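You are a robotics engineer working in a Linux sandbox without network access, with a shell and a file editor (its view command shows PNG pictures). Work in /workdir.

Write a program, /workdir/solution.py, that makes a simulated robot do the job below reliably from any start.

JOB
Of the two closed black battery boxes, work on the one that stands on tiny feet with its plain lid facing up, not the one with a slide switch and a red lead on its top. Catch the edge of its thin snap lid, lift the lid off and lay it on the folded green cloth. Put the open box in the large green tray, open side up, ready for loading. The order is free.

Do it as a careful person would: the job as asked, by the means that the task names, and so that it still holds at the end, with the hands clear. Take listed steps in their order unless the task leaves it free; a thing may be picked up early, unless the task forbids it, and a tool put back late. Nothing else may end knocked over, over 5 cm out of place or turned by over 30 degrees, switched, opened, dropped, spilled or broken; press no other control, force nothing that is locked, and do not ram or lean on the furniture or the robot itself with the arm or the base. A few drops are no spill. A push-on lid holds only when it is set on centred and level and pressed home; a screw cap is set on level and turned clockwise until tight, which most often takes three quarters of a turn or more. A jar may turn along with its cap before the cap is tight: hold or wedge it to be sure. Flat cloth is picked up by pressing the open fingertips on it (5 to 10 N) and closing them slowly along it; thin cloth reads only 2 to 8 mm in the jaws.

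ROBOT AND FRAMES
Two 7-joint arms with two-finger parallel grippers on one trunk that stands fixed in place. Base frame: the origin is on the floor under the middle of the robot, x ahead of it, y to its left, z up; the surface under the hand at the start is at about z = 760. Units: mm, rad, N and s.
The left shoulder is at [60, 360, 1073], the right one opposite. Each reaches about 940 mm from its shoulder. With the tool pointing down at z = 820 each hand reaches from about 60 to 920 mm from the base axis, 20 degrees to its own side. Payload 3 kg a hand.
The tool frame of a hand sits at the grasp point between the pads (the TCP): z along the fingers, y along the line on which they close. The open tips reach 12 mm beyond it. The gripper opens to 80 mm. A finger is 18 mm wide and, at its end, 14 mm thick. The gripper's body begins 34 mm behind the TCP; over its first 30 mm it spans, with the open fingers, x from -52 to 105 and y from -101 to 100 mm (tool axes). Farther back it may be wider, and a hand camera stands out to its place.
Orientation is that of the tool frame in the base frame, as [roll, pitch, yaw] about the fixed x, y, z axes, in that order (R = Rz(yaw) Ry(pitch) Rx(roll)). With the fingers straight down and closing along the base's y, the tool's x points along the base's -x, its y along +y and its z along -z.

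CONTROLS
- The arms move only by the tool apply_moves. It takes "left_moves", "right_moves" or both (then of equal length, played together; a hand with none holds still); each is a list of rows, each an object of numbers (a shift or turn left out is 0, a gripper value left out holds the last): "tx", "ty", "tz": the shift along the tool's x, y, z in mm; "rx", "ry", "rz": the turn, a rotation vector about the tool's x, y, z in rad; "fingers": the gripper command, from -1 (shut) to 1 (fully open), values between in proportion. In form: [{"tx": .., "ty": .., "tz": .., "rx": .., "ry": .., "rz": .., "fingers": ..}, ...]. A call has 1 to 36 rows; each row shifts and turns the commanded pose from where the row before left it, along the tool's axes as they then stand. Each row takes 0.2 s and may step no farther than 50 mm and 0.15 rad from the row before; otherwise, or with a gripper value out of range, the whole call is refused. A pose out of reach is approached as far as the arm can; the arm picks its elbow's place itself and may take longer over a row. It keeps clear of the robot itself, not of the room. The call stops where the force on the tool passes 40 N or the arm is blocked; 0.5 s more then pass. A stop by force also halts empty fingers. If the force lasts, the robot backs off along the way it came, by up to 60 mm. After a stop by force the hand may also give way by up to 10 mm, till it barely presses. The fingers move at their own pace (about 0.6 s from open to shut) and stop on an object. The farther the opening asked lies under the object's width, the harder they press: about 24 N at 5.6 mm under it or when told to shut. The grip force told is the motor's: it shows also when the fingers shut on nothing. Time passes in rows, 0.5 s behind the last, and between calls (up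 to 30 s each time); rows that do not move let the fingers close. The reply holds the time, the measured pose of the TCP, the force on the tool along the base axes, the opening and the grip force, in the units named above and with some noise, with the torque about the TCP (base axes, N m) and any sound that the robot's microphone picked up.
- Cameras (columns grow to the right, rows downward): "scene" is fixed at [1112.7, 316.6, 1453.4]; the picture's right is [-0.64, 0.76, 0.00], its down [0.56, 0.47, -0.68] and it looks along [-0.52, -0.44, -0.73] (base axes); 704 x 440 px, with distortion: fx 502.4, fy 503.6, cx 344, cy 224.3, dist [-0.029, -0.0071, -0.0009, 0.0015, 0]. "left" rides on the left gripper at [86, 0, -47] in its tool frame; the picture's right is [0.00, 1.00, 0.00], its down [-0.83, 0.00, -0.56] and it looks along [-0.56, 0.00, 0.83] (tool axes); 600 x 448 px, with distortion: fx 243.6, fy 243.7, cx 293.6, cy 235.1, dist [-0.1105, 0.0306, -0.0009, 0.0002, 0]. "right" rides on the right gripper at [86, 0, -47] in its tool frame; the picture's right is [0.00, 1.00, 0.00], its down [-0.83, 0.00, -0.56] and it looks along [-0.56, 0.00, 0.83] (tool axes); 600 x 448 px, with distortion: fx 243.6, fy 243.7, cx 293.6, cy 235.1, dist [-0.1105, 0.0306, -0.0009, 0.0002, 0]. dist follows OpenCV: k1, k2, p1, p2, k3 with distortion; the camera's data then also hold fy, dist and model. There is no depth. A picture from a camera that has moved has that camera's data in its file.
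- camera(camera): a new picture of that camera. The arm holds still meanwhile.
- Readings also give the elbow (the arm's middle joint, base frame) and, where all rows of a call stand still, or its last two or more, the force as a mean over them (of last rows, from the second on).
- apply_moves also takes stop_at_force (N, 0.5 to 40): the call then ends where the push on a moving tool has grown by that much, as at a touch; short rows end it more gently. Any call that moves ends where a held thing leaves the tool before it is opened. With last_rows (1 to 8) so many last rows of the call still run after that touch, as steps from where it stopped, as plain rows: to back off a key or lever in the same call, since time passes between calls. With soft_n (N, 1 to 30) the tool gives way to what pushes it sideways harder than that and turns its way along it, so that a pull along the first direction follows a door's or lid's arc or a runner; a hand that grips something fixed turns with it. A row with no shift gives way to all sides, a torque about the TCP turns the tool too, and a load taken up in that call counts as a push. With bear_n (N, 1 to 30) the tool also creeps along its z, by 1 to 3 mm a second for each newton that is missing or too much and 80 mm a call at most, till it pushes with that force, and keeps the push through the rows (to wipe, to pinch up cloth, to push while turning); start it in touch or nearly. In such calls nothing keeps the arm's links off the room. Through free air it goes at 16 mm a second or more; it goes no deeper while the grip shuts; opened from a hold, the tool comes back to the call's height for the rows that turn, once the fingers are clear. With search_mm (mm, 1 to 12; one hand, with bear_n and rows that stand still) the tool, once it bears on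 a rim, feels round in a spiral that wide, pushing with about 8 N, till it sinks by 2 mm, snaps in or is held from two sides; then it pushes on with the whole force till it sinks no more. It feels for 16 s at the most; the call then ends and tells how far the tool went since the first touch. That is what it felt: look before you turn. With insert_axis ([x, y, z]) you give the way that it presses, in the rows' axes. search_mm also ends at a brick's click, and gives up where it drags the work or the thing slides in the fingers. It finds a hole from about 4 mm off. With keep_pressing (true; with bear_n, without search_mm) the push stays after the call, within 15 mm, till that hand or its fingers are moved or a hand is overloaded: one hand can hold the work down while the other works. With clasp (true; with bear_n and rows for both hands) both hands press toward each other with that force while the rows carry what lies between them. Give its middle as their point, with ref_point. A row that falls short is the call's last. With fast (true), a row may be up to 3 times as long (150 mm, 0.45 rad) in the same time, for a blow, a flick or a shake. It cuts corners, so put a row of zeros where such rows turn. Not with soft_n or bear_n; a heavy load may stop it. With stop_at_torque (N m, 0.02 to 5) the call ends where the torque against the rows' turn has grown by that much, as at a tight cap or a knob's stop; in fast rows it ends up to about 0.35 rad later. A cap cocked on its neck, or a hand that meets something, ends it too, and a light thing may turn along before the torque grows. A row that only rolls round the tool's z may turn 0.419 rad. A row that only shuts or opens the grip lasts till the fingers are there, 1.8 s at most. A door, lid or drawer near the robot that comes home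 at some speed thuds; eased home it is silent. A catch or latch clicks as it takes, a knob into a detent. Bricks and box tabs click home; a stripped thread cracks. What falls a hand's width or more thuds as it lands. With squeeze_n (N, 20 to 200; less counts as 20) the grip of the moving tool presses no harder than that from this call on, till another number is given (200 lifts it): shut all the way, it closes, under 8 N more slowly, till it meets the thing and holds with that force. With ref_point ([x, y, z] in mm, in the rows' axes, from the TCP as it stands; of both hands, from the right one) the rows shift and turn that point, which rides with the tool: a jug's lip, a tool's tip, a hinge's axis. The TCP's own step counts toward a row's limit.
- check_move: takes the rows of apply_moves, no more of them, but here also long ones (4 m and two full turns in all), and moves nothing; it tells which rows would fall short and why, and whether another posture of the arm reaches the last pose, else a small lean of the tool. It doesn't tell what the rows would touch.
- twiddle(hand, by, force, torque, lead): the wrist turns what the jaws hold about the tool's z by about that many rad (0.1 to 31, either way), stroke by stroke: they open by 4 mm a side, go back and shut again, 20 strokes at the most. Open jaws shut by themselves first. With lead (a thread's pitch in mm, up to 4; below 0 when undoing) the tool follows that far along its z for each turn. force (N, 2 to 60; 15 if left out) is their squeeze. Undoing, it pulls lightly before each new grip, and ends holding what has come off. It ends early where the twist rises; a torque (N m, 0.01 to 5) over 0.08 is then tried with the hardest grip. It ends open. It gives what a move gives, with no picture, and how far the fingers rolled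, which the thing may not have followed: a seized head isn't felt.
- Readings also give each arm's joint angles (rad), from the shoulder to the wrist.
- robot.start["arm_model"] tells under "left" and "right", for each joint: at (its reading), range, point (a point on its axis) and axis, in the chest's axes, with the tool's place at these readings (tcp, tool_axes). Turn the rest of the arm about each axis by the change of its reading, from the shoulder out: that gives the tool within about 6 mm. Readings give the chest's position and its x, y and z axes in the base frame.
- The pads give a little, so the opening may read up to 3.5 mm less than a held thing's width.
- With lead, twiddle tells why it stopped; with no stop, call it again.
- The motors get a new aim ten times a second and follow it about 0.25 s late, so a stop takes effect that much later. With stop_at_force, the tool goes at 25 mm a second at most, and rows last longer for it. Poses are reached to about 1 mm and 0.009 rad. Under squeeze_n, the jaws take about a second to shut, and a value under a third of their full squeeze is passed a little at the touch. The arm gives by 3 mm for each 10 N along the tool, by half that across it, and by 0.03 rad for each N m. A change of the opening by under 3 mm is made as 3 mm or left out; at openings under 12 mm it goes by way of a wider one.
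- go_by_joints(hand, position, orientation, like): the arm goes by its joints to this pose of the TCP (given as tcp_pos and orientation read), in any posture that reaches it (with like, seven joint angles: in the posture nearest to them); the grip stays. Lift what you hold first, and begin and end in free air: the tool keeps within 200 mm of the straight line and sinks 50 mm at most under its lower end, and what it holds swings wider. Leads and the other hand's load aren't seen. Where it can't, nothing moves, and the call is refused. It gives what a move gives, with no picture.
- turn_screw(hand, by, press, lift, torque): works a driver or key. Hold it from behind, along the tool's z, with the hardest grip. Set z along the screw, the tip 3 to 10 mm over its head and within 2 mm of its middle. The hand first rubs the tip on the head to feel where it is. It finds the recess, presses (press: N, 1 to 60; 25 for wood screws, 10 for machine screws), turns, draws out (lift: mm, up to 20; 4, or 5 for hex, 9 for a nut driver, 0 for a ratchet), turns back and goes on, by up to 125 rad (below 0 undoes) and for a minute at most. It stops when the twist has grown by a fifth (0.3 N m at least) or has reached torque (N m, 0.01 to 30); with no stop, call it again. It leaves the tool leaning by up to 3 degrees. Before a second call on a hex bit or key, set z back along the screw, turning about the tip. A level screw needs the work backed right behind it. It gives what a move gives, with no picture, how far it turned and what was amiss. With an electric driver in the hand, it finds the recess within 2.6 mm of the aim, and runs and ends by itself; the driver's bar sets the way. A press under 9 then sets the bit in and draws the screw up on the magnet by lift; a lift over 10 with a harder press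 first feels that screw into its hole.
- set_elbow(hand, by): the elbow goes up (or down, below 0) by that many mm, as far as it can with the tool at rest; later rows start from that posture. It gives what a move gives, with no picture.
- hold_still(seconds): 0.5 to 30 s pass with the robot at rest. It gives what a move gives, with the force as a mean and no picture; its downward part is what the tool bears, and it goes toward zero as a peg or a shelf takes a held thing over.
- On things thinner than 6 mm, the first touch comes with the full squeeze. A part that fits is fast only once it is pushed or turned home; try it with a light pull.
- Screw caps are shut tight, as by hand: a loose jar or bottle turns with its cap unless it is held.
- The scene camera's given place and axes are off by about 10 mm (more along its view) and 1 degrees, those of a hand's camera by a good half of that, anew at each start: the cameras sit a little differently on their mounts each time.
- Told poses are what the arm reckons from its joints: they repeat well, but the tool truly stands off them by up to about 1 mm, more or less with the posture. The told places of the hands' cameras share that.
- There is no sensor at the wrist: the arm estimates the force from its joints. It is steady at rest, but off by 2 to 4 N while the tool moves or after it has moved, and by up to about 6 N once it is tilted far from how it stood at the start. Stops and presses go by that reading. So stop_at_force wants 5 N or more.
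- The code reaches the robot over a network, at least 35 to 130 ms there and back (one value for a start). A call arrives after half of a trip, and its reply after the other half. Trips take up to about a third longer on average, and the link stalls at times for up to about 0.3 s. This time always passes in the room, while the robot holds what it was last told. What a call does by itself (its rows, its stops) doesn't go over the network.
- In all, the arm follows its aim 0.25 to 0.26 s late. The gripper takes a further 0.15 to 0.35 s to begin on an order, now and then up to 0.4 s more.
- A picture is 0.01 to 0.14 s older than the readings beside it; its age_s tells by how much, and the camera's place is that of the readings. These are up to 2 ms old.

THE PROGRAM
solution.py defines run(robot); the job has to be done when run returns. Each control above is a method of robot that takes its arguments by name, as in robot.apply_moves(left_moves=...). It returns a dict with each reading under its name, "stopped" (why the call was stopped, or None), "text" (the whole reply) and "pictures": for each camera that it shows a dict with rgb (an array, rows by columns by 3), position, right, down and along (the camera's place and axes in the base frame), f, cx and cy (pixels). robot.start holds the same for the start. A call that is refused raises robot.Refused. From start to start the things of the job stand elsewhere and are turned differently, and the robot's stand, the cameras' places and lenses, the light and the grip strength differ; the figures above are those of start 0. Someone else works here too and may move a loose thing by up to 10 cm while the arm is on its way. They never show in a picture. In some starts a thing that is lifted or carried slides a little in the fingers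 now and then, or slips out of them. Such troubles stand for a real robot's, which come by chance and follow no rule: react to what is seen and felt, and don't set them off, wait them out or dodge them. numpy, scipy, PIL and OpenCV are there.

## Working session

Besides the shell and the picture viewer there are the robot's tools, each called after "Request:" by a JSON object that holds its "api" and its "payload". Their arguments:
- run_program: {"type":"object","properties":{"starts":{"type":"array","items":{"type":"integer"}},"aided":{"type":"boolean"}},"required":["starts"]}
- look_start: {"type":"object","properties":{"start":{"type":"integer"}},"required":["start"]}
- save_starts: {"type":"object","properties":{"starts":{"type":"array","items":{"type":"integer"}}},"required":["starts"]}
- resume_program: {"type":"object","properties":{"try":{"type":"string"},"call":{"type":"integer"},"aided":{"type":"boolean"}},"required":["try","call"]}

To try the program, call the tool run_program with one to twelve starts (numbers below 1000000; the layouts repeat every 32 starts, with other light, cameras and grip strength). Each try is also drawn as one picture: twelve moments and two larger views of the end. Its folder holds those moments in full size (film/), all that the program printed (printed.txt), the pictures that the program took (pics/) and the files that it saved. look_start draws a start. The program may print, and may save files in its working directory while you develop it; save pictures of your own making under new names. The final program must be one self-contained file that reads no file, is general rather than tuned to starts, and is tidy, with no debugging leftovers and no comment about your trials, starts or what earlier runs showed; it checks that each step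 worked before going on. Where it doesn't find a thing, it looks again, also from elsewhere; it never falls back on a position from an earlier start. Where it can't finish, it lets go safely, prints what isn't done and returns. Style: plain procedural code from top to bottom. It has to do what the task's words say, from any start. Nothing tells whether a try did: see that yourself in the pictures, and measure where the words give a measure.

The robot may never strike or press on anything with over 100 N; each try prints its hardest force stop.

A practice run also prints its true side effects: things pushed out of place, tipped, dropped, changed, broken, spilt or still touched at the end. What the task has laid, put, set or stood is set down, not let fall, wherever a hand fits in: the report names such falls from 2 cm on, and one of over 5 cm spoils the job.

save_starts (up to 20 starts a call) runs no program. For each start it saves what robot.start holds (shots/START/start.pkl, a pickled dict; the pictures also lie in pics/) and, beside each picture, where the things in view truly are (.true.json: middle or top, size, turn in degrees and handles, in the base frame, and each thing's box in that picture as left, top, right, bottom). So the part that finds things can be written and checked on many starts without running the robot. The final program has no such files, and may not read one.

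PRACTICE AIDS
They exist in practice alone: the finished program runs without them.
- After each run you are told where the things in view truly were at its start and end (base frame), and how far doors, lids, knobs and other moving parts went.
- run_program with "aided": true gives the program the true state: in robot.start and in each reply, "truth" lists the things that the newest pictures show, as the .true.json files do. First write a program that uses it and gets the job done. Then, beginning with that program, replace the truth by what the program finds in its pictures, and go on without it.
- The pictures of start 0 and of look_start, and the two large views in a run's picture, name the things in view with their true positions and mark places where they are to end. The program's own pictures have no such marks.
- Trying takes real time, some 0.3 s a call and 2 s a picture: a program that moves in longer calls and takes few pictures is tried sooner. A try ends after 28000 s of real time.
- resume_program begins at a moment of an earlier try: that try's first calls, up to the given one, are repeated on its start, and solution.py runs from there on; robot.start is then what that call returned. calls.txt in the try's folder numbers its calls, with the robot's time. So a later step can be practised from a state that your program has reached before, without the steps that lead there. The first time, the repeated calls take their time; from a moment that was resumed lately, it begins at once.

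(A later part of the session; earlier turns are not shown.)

View /workdir/pics/m_scene.png

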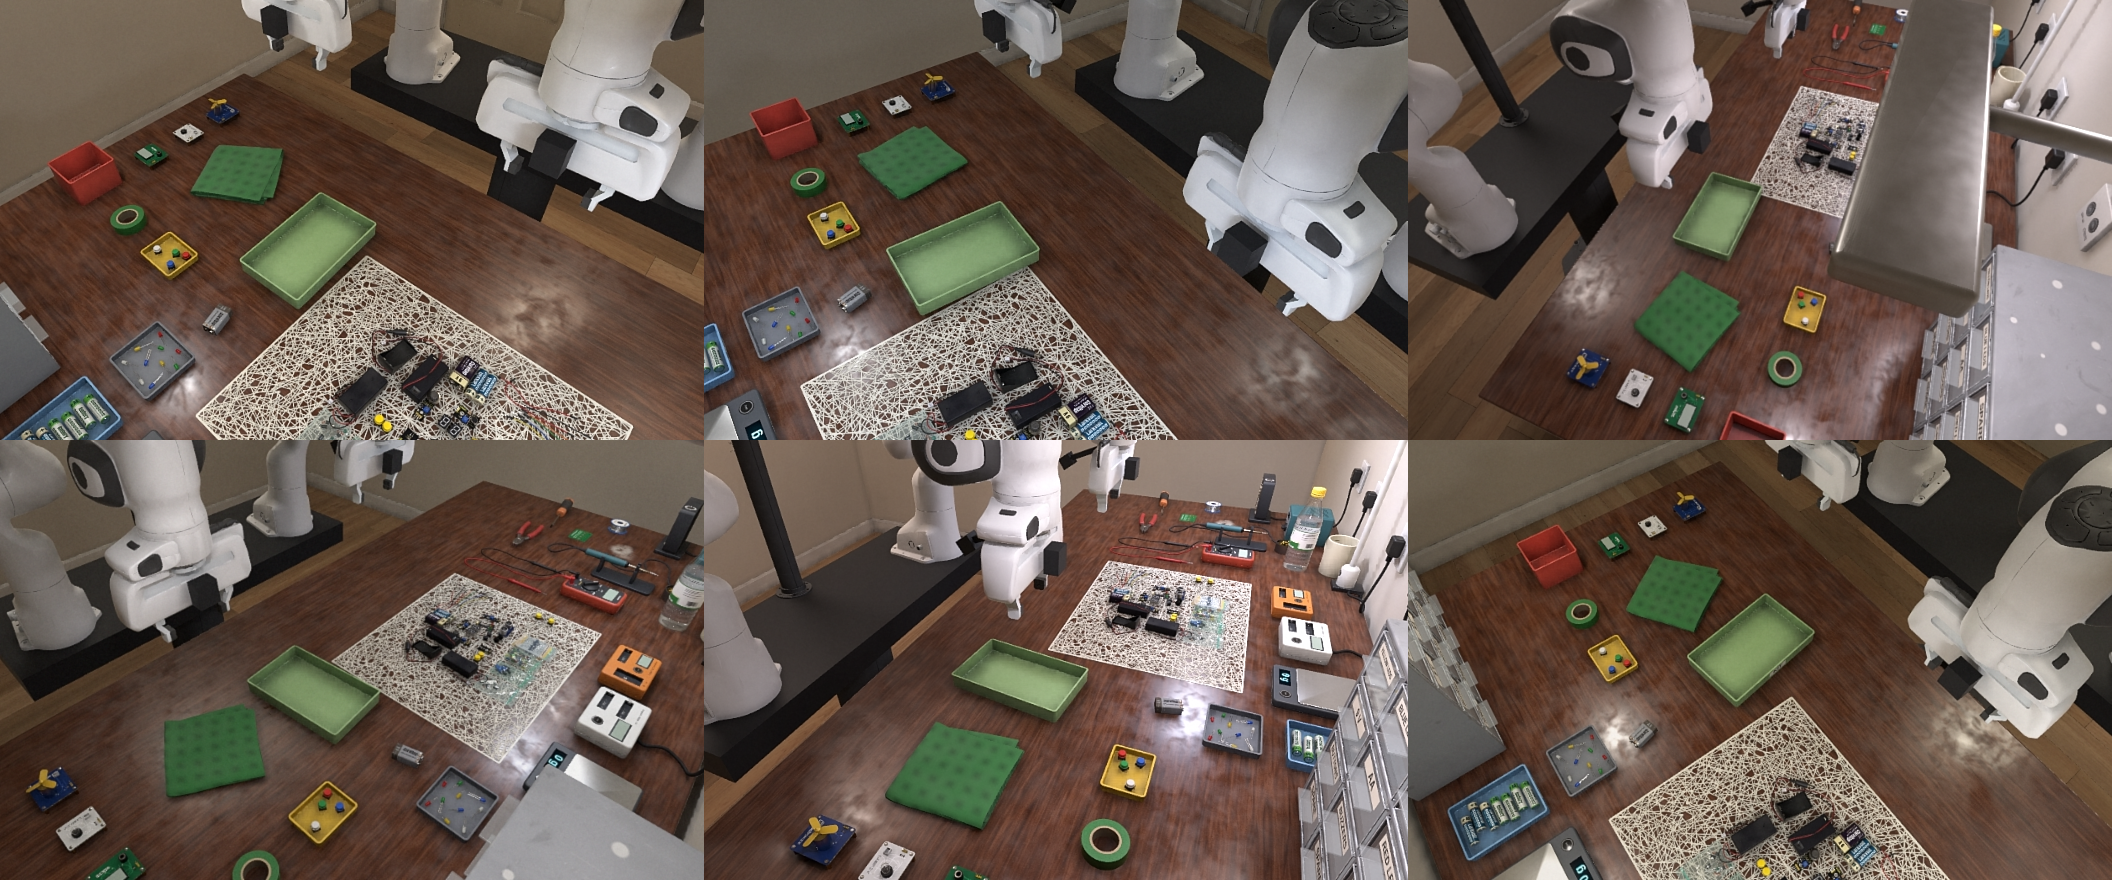

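View /workdir/pics/m_left.png

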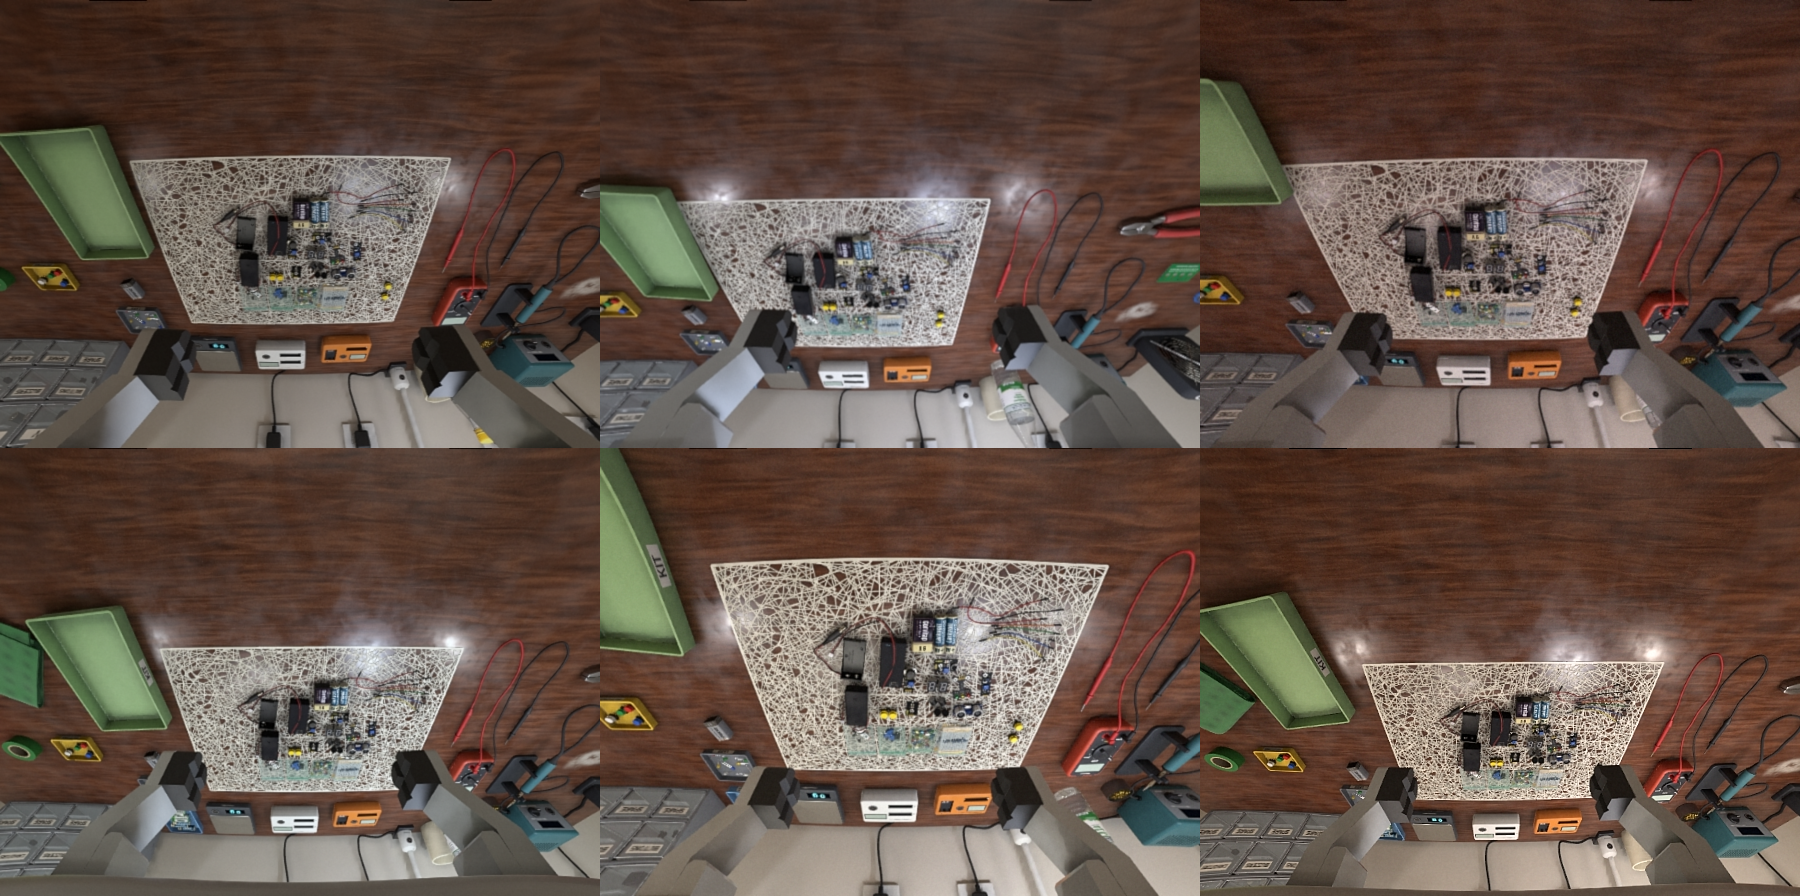

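View /workdir/pics/m_right.png

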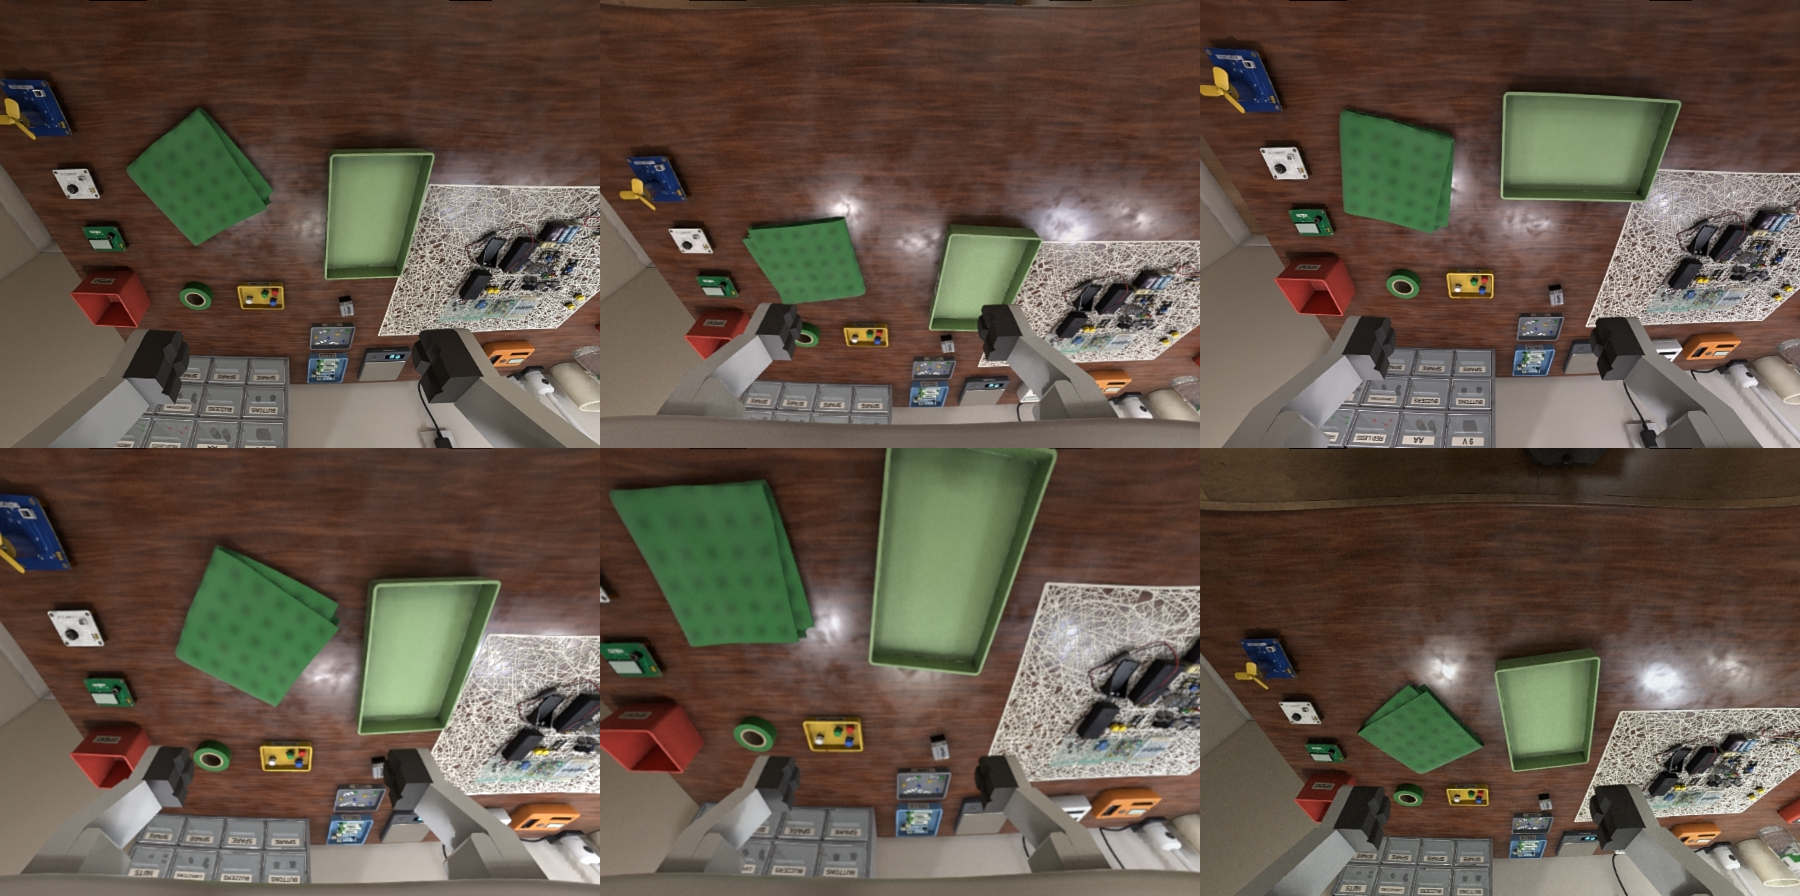

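```bash
cd /workdir; cat > lib.py <<'E'
import numpy as np, cv2
from scipy.spatial.transform import Rotation as Rot

def RR(o): return Rot.from_euler('xyz', o).as_matrix()
def down(yaw_deg=0.0, pitch_deg=0.0, roll_deg=0.0):
    """tool down, turned by yaw about the vertical, then about own y (pitch), own x (roll)"""
    R0=np.diag([-1.,1.,-1.])
    return Rot.from_euler('z',yaw_deg,degrees=True).as_matrix()@R0@Rot.from_euler('y',pitch_deg,degrees=True).as_matrix()@Rot.from_euler('x',roll_deg,degrees=True).as_matrix()
S={}
def init(robot):
    S['r']=robot; S['last']=robot.start
def pose(h):
    r=S['last']; return np.array(r[h+'_tcp_pos'],float), RR(r[h+'_orientation'])
def rows_to(p0,R0,p1,R1,step=45.,ang=0.14,n=None):
    rv=Rot.from_matrix(R0.T@R1).as_rotvec()
    if n is None: n=max(1,int(np.ceil(np.linalg.norm(p1-p0)/step)),int(np.ceil(np.linalg.norm(rv)/ang)))
    rows=[];R=R0
    for i in range(n):
        t=R.T@(p1-p0)/n; w=rv/n
        rows.append(dict(tx=t[0],ty=t[1],tz=t[2],rx=w[0],ry=w[1],rz=w[2]))
        R=R@Rot.from_rotvec(w).as_matrix()
    return [{k:float(v) for k,v in r.items()} for r in rows]
def show(h,tag=''):
    r=S['last']
    print(tag,h,'t',r['clock'],'p',r[h+'_tcp_pos'],'o',r[h+'_orientation'],'F',r[h+'_force'],'gap',r[h+'_finger_gap'],'gf',r[h+'_gripper_force'],'stop',r['stopped'], [l for l in r['text'].split('\n') if 'sound' in l.lower() or 'heard' in l.lower()])
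def go(h,p,R=None,gap=None,step=45.,tag='',**kw):
    p0,R0=pose(h)
    if R is None: R=R0
    rows=rows_to(p0,R0,np.array(p,float),R,step)
    if gap is not None: rows[0]['fingers']=gap/40-1
    while rows:
        S['last']=S['r'].apply_moves(**{h+'_moves':rows[:36]},**kw); rows=rows[36:]
        if S['last']['stopped']: break
    show(h,tag); return S['last']
def grip(h,gap,tag='grip',**kw):
    S['last']=S['r'].apply_moves(**{h+'_moves':[{'fingers':gap/40-1}]},**kw); show(h,tag); return S['last']
def pic(c):
    r=S['r'].camera(camera=c); return r['pictures'][c]
def truth(name,r=None):
    r=r or S['last']
    for t in r['truth']:
        if t['name']==name and 'centre' in t: return t
E
cat > mk.sh <<'E'
#!/bin/bash
cat lib.py $1 > solution.py
E
chmod +x mk.sh
cat > e1.py <<'E'

def run(robot):
    init(robot)
    print(robot.start['truth'])
    b=np.array(truth('footed battery box')['centre'])
    h='left'
    go(h,[b[0]-60,b[1],900],down(0))
    print(S['last']['text'], S['last'].keys(), S['last']['pictures'].keys())
    print(S['last'].get('truth'))
    pic(h)
    go(h,[b[0]-0,b[1],830],down(0))
    pic(h)
    go(h,[b[0]-0,b[1],800],down(0))
    pic(h)
    go(h,[b[0]-0,b[1],830],down(90))
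    pic(h)
    go(h,[b[0]-0,b[1],800],down(90))
    pic(h)
    go(h,[b[0]-0,b[1],830],down(0))
    go(h,[b[0]-0,b[1],830],down(-90))
    go(h,[b[0]-0,b[1],800],down(-90))
    pic(h)
    pic('scene')
    go(h,[b[0]-100,b[1],900],down(0))
E
./mk.sh e1.py
```

```text
(no output)
```

Request:
{"api": "run_program", "payload": {"starts": [4], "aided": true}}

```text
start 4: the program ran to its end; ended at 18 s after 16 calls; force stops 0; side effects: none; picture: runs/003_start4/film.png
truly, at the start (base frame, mm): footed battery box middle [764.0, 123.0, 770.0], turned -94.0 degrees; folded cleaning cloth middle [551.0, -387.0, 770.0], turned -177.0 degrees; kit tray top [551.0, -156.0, 762.0], turned 173.0 degrees; kit tray middle [551.0, -156.0, 774.0], turned 173.0 degrees; purple nine volt battery middle [647.0, 216.0, 769.0], turned -89.0 degrees; red battery lead middle [665.0, 152.0, 771.0]; black battery lead middle [667.0, 154.0, 770.0]; alkaline battery middle [648.0, 239.0, 768.0], turned 3.0 degrees; alkaline battery middle [648.0, 253.0, 768.0], turned 3.0 degrees; flat battery box middle [689.0, 178.0, 771.0], turned 86.0 degrees; barrel plug middle [650.0, 103.0, 766.0], turned 123.0 degrees; flat battery box lid middle [689.0, 178.0, 762.0], turned 86.0 degrees; nine volt holder middle [684.0, 125.0, 771.0], turned -99.0 degrees; red jumper pin middle [602.0, 277.0, 763.0], turned 162.0 degrees; gas sensor middle [720.0, 203.0, 769.0], turned -92.0 degrees; flat box plug middle [679.0, 94.0, 763.0], turned -121.0 degrees
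truly, at the end (base frame, mm): footed battery box middle [764.0, 123.0, 770.0], turned -94.0 degrees; folded cleaning cloth middle [551.0, -387.0, 770.0], turned -177.0 degrees; kit tray top [551.0, -156.0, 762.0], turned 173.0 degrees; red battery lead middle [665.0, 152.0, 771.0]; black battery lead middle [667.0, 154.0, 770.0]; barrel plug middle [650.0, 103.0, 766.0], turned 123.0 degrees; nine volt holder middle [684.0, 125.0, 771.0], turned -99.0 degrees; flat box plug middle [679.0, 94.0, 763.0], turned -121.0 degrees; red holder lead middle [695.0, 95.0, 764.0]; black holder lead middle [694.0, 94.0, 764.0]; flat battery box middle [689.0, 178.0, 771.0], turned 86.0 degrees; flat battery box switch middle [718.0, 181.0, 777.0], slid to -0.0 (shut -3.0, open 0.0); flat battery box lid middle [689.0, 178.0, 762.0], turned 86.0 degrees; footed battery box lid middle [764.0, 123.0, 779.0], turned -94.0 degrees; purple nine volt battery middle [647.0, 216.0, 769.0], turned -89.0 degrees; gas sensor middle [720.0, 203.0, 769.0], turned -92.0 degrees
truly, parts that move: yellow button cap slides from 0 (shut) to 0 (open) mm: -0 at the start, -0 to -0 on the way, -0 at the end; flat battery box switch slides from -3 (shut) to 0 (open) mm: -0 at the start, -0 to -0 on the way, -0 at the end
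[[726.0, 162.0, 775.0], [655.0, 182.0, 778.0], [632.0, 159.0, 762.0], [677.0, 96.0, 763.0]], 'top_z': 781.0}, {'name': 'red battery lead', 'centre': [665.0, 152.0, 771.0], 'corners': [[726.0, 164.0, 775.0], [656.0, 180.0, 780.0], [628.0, 151.0, 762.0], [676.0, 95.0, 763.0]], 'top_z': 781.0}, {'name': 'red holder lead', 'centre': [695.0, 95.0, 764.0], 'corners': [[715.0, 114.0, 765.0], [712.0, 132.0, 767.0], [663.0, 87.0, 766.0], [676.0, 73.0, 763.0]], 'top_z': 767.0}, {'name': 'black holder lead', 'centre': [694.0, 94.0, 764.0], 'corners': [[714.0, 115.0, 764.0], [712.0, 133.0, 765.0], [661.0, 86.0, 766.0], [673.0, 70.0, 763.0]], 'top_z': 766.0}, {'name': 'flat box plug', 'centre': [679.0, 94.0, 763.0], 'size': [6.0, 4.0, 7.0], 'yaw': -121.0, 'tilt': 90, 'foot_top_z': [761.0, 765.0]}, {'name': 'barrel plug', 'centre': [650.0, 103.0, 766.0], 'size': [10.0, 10.0, 42.0], 'yaw': 123.0, 'tilt': 90, 'foot_top_z': [761.0, 771.0]}, {'name': 'flat battery box lid', 'centre': [689.0, 178.0, 762.0], 'size': [33.0, 70.0, 2.0], 'yaw': 86.0, 'tilt': 180, 'foot_top_z': [761.0, 763.0], 'handles': [[689.0, 178.0, 762.0]]}, {'name': 'yellow button cap', 'centre': [781.0, 165.0, 773.0], 'handles': [[781.0, 165.0, 775.0]], 'moves': 'slides', 'axis': [0.0, 0.0, -1.0], 'now': -0.0, 'shut_open': [0.0, 0.0]}, {'name': 'gas sensor', 'centre': [720.0, 203.0, 769.0], 'size': [18.0, 49.0, 15.0], 'yaw': -92.0, 'tilt': 0, 'foot_top_z': [761.0, 777.0]}, {'name': 'yellow button cap', 'centre': [781.0, 178.0, 773.0], 'handles': [[781.0, 178.0, 775.0]], 'moves': 'slides', 'axis': [0.0, 0.0, -1.0], 'now': -0.0, 'shut_open': [0.0, 0.0]}]
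 left t 2.9 p [763.6, 123.0, 831.1] o [-3.138, 0.004, 3.14] F [0.5, 0.0, 1.3] gap 80.0 gf 0.1 stop None []
 left t 3.9 p [764.5, 122.4, 799.3] o [3.141, -0.002, -3.133] F [1.3, 0.5, 0.4] gap 80.0 gf 0.0 stop None []
 left t 7.0 p [764.3, 123.4, 831.4] o [-3.135, 0.0, -1.574] F [0.4, 0.5, -1.5] gap 80.0 gf 0.0 stop None []
 left t 7.9 p [763.7, 123.3, 800.5] o [3.138, 0.004, -1.569] F [0.3, 0.5, 1.4] gap 80.0 gf 0.1 stop None []
 left t 11.0 p [763.0, 122.7, 828.8] o [-3.138, 0.0, 3.131] F [0.6, 0.1, -0.9] gap 80.0 gf 0.0 stop None []
 left t 14.0 p [764.3, 123.2, 830.1] o [3.14, -0.005, 1.574] F [0.1, 0.0, -1.3] gap 80.0 gf 0.1 stop None []
 left t 14.9 p [764.7, 122.9, 800.9] o [-3.14, 0.007, 1.576] F [0.4, -1.0, 0.3] gap 80.0 gf 0.2 stop None []
 left t 18.1 p [663.6, 123.5, 899.1] o [3.138, -0.005, -3.136] F [-0.1, 1.0, -0.7] gap 80.0 gf 0.1 stop None []
```

```bash
cd /workdir; ls -R runs/003_start4; cat runs/003_start4/calls.txt; cut -c1-6000 runs/003_start4/printed.txt | sed -n 2,26p; grep -o "{'name': 'footed battery box lid[^}]*}" runs/003_start4/printed.txt
```

```text
runs/003_start4:
calls.txt
film
film.png
pics
printed.txt
solution.py

runs/003_start4/film:
00_0s.png
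01_0s.png
02_7s.png
03_7s.png
04_7s.png
05_14s.png
06_14s.png
07_15s.png
08_15s.png
09_15s.png
10_18s.png
11_18s.png

runs/003_start4/pics:
000_left.json
000_left.png
000_right.json
000_right.png
000_scene.json
000_scene.png
002_left.json
002_left.png
004_left.json
004_left.png
006_left.json
006_left.png
009_left.json
009_left.png
011_left.json
011_left.png
016_left.json
016_left.png
017_scene.json
017_scene.png
1 1.5 s apply_moves
2 1.6 s camera
3 2.9 s apply_moves
4 3.0 s camera
5 3.9 s apply_moves
6 4.0 s camera
7 7.0 s apply_moves
8 7.1 s camera
9 7.9 s apply_moves
10 8.0 s camera
11 11.0 s apply_moves
12 14.0 s apply_moves
13 14.9 s apply_moves
14 15.0 s camera
15 15.1 s camera
16 18.1 s apply_moves
 left t 1.5 p [704.4, 123.2, 899.9] o [3.14, -0.003, 3.14] F [-0.1, 1.2, 0.1] gap 80.0 gf 0.1 stop None []
clock: 1.5
left_tcp_pos: [704.4, 123.2, 899.9]
left_orientation: [3.14, -0.003, 3.14]
left_force: [-0.1, 1.2, 0.1]
left_torque: [0.03, -0.02, -0.05]
left_finger_gap: 80.0
left_gripper_force: 0.1
left_joint angles: [0.262, 0.613, 0.106, 1.642, -0.079, 0.895, 0.396]
left_elbow: [297.9, 287.0, 1283.9]
right_tcp_pos: [595.5, -211.5, 981.6]
right_orientation: [3.141, 0.0, 3.141]
right_force: [0.0, 0.5, 0.0]
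right_torque: [-0.05, -0.07, 0.05]
right_finger_gap: 80.0
right_gripper_force: 0.0
right_joint angles: [0.178, 0.129, 0.094, 2.15, -0.016, 0.862, 0.283]
right_elbow: [179.0, -330.9, 1376.0]
left joints allow a turn about the tool's z of: [4.363, -2.094]
chest position: [0.3, 0.0, 1072.9]
chest axes: [[1.0, -0.0001, -0.0002], [0.0001, 1.0, 0.0], [0.0002, 0.0, 1.0]] dict_keys(['stopped', 'text', 'clock', 'left_tcp_pos', 'left_orientation', 'left_force', 'left_torque', 'left_finger_gap', 'left_gripper_force', 'left_joint angles', 'left_elbow', 'right_tcp_pos', 'right_orientation', 'right_force', 'right_torque', 'right_finger_gap', 'right_gripper_force', 'right_joint angles', 'right_elbow', "left joints allow a turn about the tool's z of", 'chest position', 'chest axes', 'truth', 'pictures']) dict_keys([])
[{'name': 'footed battery box', 'centre': [764.0, 123.0, 770.0], 'size': [33.0, 68.0, 17.0], 'yaw': -94.0, 'tilt': 0, 'foot_top_z': [761.0, 778.0]}, {'name': 'folded cleaning cloth', 'centre': [551.0, -387.0, 770.0], 'size': [161.0, 168.0, 20.0], 'yaw': -177.0, 'tilt': 0, 'foot_top_z': [759.0, 781.0]}, {'name': 'kit tray', 'top': [551.0, -156.0, 762.0], 'size': [208.0, 128.0], 'yaw': 173.0}, {'name': 'footed battery box lid', 'centre': [764.0, 123.0, 779.0], 'size': [33.0, 68.0, 2.0], 'yaw': -94.0, 'tilt': 0, 'foot_top_z': [778.0, 780.0], 'handles': [[764.0, 123.0, 779.0]]}, {'name': 'nine volt holder', 'centre': [684.0, 125.0, 771.0], 'size': [30.0, 55.0, 20.0], 'yaw': -99.0, 'tilt': 0, 'foot_top_z': [761.0, 781.0]}, {'name': 'flat battery box', 'centre': [689.0, 178.0, 771.0], 'size': [33.0, 70.0, 15.0], 'yaw': 86.0, 'tilt': 180, 'foot_top_z': [763.0, 779.0]}, {'name': 'black battery lead', 'centre': [667.0, 154.0, 770.0], 'corners': [[726.0, 162.0, 775.0], [655.0, 182.0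, 778.0], [632.0, 159.0, 762.0], [677.0, 96.0, 763.0]], 'top_z': 781.0}, {'name': 'red battery lead', 'centre': [665.0, 152.0, 771.0], 'corners': [[726.0, 164.0, 775.0], [656.0, 180.0, 780.0], [628.0, 151.0, 762.0], [676.0, 95.0, 763.0]], 'top_z': 781.0}, {'name': 'red holder lead', 'centre': [695.0, 95.0, 764.0], 'corners': [[715.0, 114.0, 765.0], [712.0, 132.0, 767.0], [663.0, 87.0, 766.0], [676.0, 73.0, 763.0]], 'top_z': 767.0}, {'name': 'black holder lead', 'centre': [694.0, 94.0, 764.0], 'corners': [[714.0, 115.0, 764.0], [712.0, 133.0, 765.0], [661.0, 86.0, 766.0], [673.0, 70.0, 763.0]], 'top_z': 766.0}, {'name': 'flat box plug', 'centre': [679.0, 94.0, 763.0], 'size': [6.0, 4.0, 7.0], 'yaw': -121.0, 'tilt': 90, 'foot_top_z': [761.0, 765.0]}, {'name': 'barrel plug', 'centre': [650.0, 103.0, 766.0], 'size': [10.0, 10.0, 42.0], 'yaw': 123.0, 'tilt': 90, 'foot_top_z': [761.0, 771.0]}, {'name': 'flat battery box lid', 'centre': [689.0, 178.0, 762.0], 'size': [33.0, 70.0, 2.0], 'yaw': 86.0, 'tilt': 180, 'foot_top_z': [761.0, 763.0], 'handles': [[689.0, 178.0, 762.0]]}, {'name': 'yellow button cap', 'centre': [781.0, 165.0, 773.0], 'handles': [[781.0, 165.0, 775.0]], 'moves': 'slides', 'axis': [0.0, 0.0, -1.0], 'now': -0.0, 'shut_open': [0.0, 0.0]}, {'name': 'gas sensor', 'centre': [720.0, 203.0, 769.0], 'size': [18.0, 49.0, 15.0], 'yaw': -92.0, 'tilt': 0, 'foot_top_z': [761.0, 777.0]}, {'name': 'yellow button cap', 'centre': [781.0, 178.0, 773.0], 'handles': [[781.0, 178.0, 775.0]], 'moves': 'slides', 'axis': [0.0, 0.0, -1.0], 'now': -0.0, 'shut_open': [0.0, 0.0]}]
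 left t 2.9 p [763.6, 123.0, 831.1] o [-3.138, 0.004, 3.14] F [0.5, 0.0, 1.3] gap 80.0 gf 0.1 stop None []
 left t 3.9 p [764.5, 122.4, 799.3] o [3.141, -0.002, -3.133] F [1.3, 0.5, 0.4] gap 80.0 gf 0.0 stop None []
 left t 7.0 p [764.3, 123.4, 831.4] o [-3.135, 0.0, -1.574] F [0.4, 0.5, -1.5] gap 80.0 gf 0.0 stop None []
{'name': 'footed battery box lid', 'centre': [764.0, 123.0, 779.0], 'size': [33.0, 68.0, 2.0], 'yaw': -94.0, 'tilt': 0, 'foot_top_z': [778.0, 780.0], 'handles': [[764.0, 123.0, 779.0]]}
```

View /workdir/runs/003_start4/film.png

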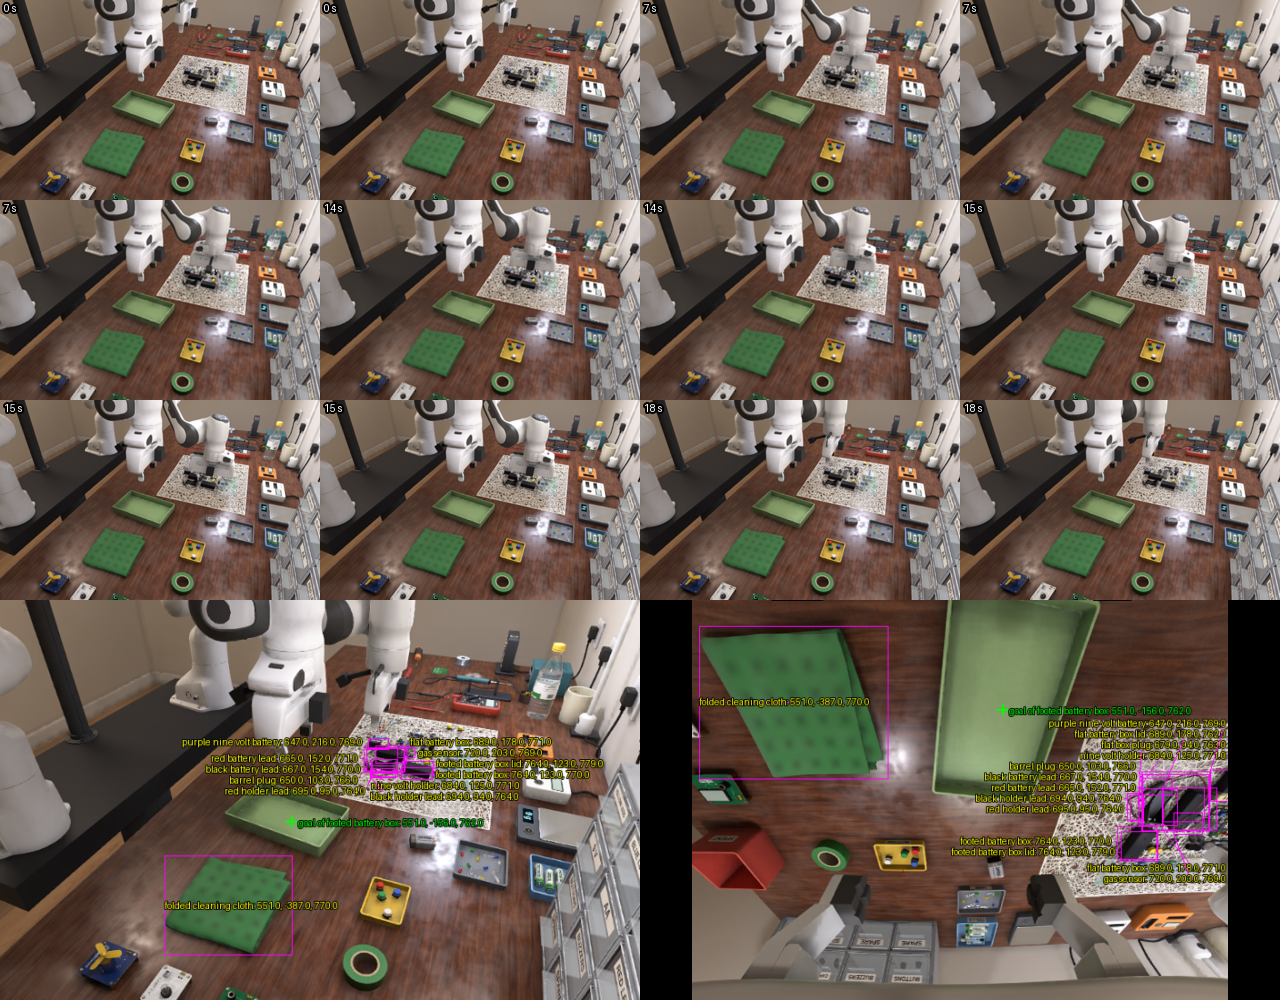

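```bash
cd /workdir; cat > mont.py <<'E'
import sys,cv2,numpy as np
# mont.py out scale cols files...
out,sc,cols=sys.argv[1],float(sys.argv[2]),int(sys.argv[3])
ims=[]
for f in sys.argv[4:]:
    crop=None
    if '@' in f: f,c=f.split('@'); crop=[int(v) for v in c.split(',')]
    im=cv2.imread(f)
    if crop: im=im[crop[1]:crop[3],crop[0]:crop[2]]
    im=cv2.resize(im,None,fx=sc,fy=sc,interpolation=cv2.INTER_CUBIC if sc>1 else cv2.INTER_AREA)
    cv2.putText(im,'/'.join(f.split('/')[-3::2]),(4,14),0,0.45,(0,255,255),1)
    ims.append(im)
H=max(i.shape[0] for i in ims);W=max(i.shape[1] for i in ims)
rows=(len(ims)+cols-1)//cols
M=np.zeros((rows*H,cols*W,3),np.uint8)
for k,i in enumerate(ims): M[k//cols*H:k//cols*H+i.shape[0],k%cols*W:k%cols*W+i.shape[1]]=i
cv2.imwrite(out,M)
E
python3 mont.py pics/a.png 1.1 3 runs/003_start4/pics/0{02,04,06,09,11,16}_left.png
```

```text
(no output)
```

View /workdir/pics/a.png

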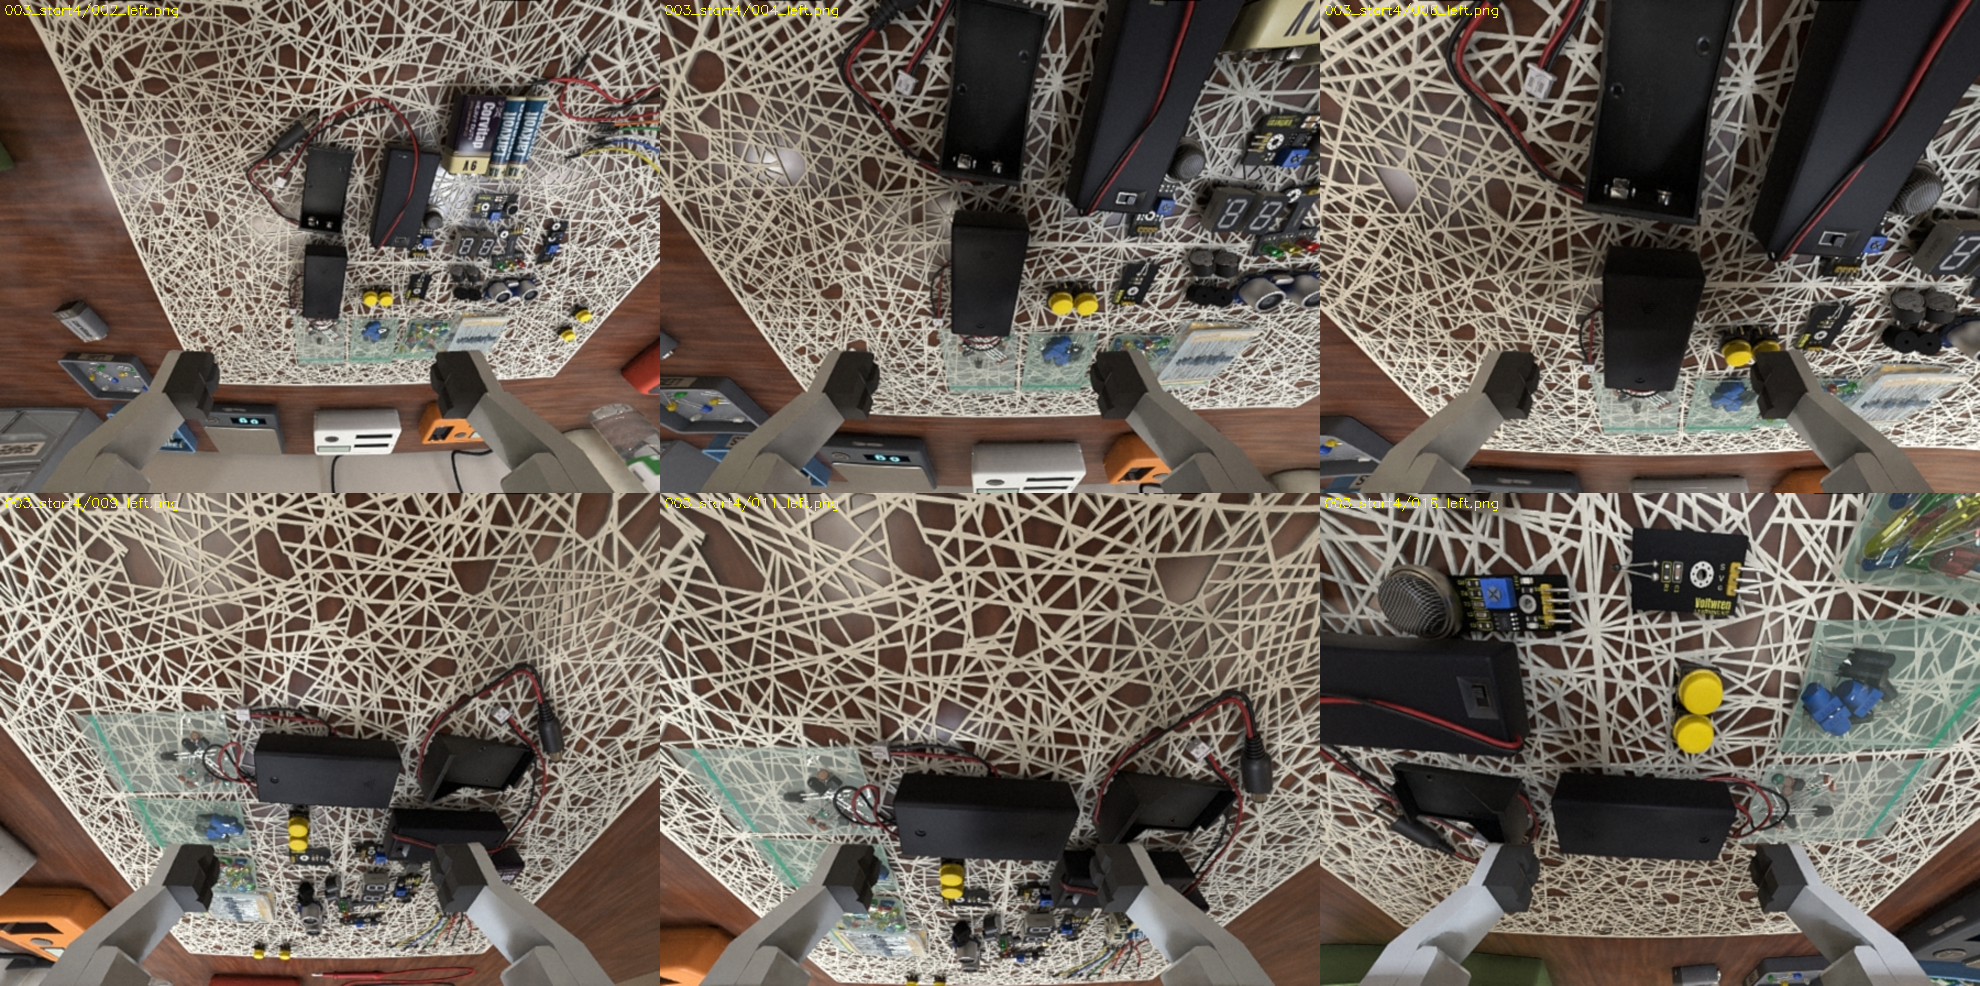

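```bash
cd /workdir; python3 -c "
import cv2,numpy as np
def f(n,b):
    im=cv2.imread(f'runs/003_start4/pics/{n}_left.png')[b[1]:b[3],b[0]:b[2]]
    im=(255*(np.clip(im/140.,0,1))**0.7).astype(np.uint8)
    return cv2.resize(im,None,fx=3.5,fy=3.5,interpolation=cv2.INTER_CUBIC)
a=f('006',(170,200,450,380));b=f('011',(140,190,420,370));c=f('016',(180,200,460,380));d=f('009',(140,170,420,350))
cv2.imwrite('pics/a.png',np.vstack([np.hstack([a,b]),np.hstack([c,d])]))
"
```

```text
(no output)
```

View /workdir/pics/a.png

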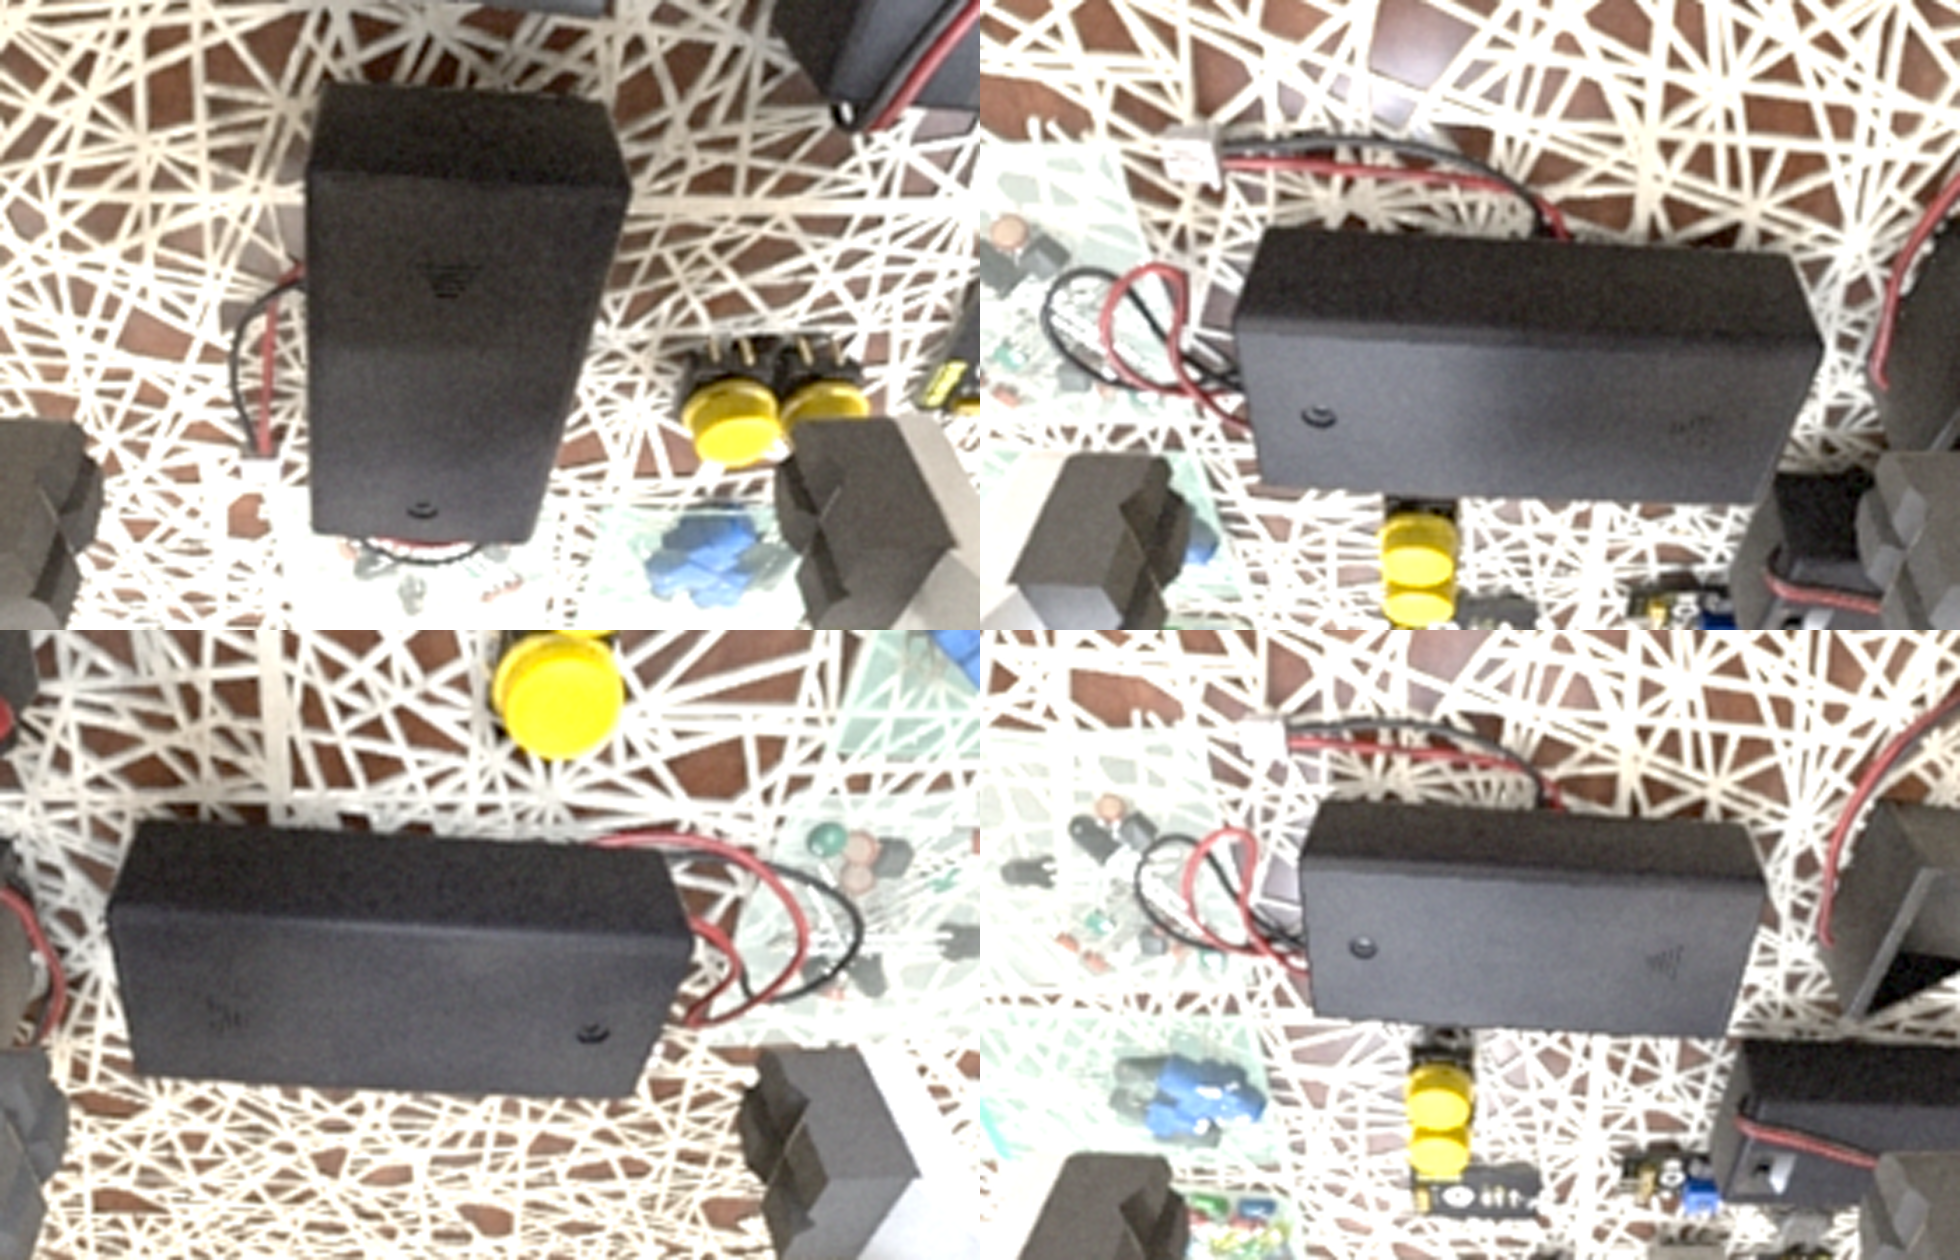

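```bash
cd /workdir; cat > e2.py <<'E'

def rel(h,rows,tag='',**kw):
    S['last']=S['r'].apply_moves(**{h+'_moves':rows},**kw); show(h,tag); return S['last']
def tr():
    r=S['r'].camera(camera='left')
    for t in r['truth']:
        if 'footed' in t['name']: print('   ',t['name'],t['centre'],t['yaw'],t['tilt'])
def run(robot):
    init(robot)
    b=np.array(truth('footed battery box')['centre'])
    h='left'
    R=down(-4)
    go(h,[b[0],b[1],830],R,gap=20)
    for i in range(3): rel(h,[{}],'zero')
    for i in range(4): rel(h,[{'tz':0.5}],'0.5')
    for i in range(4): rel(h,[{'tz':-0.5}],'-0.5')
    for i in range(2): rel(h,[{'tz':5}],'5')
    for i in range(2): rel(h,[{'tz':-5}],'-5')
    go(h,[b[0],b[1],800],R)
    r=rel(h,[{'tz':0.5}]*30,'touch',stop_at_force=5)
    print(r['text'])
    rel(h,[{}]*3,'zero')
    r=rel(h,[{}]*8,'bear',bear_n=5)
    print(r['text'])
    rel(h,[{}]*3,'zero')
    for i in range(8): rel(h,[{'tz':-0.5},{},{}],'-0.5')
    grip(h,50)
    go(h,[b[0],b[1],790.7],R)
    rel(h,[{}]*3,'zero')
    grip(h,0)
    tr()
    for i in range(3): 
        rel(h,[{'tz':-2},{},{}],'up'); 
    tr()
    rel(h,[{'tz':-5}]*6,'up'); tr()
    pic('scene')
E
./mk.sh e2.py
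```

```text
(no output)
```

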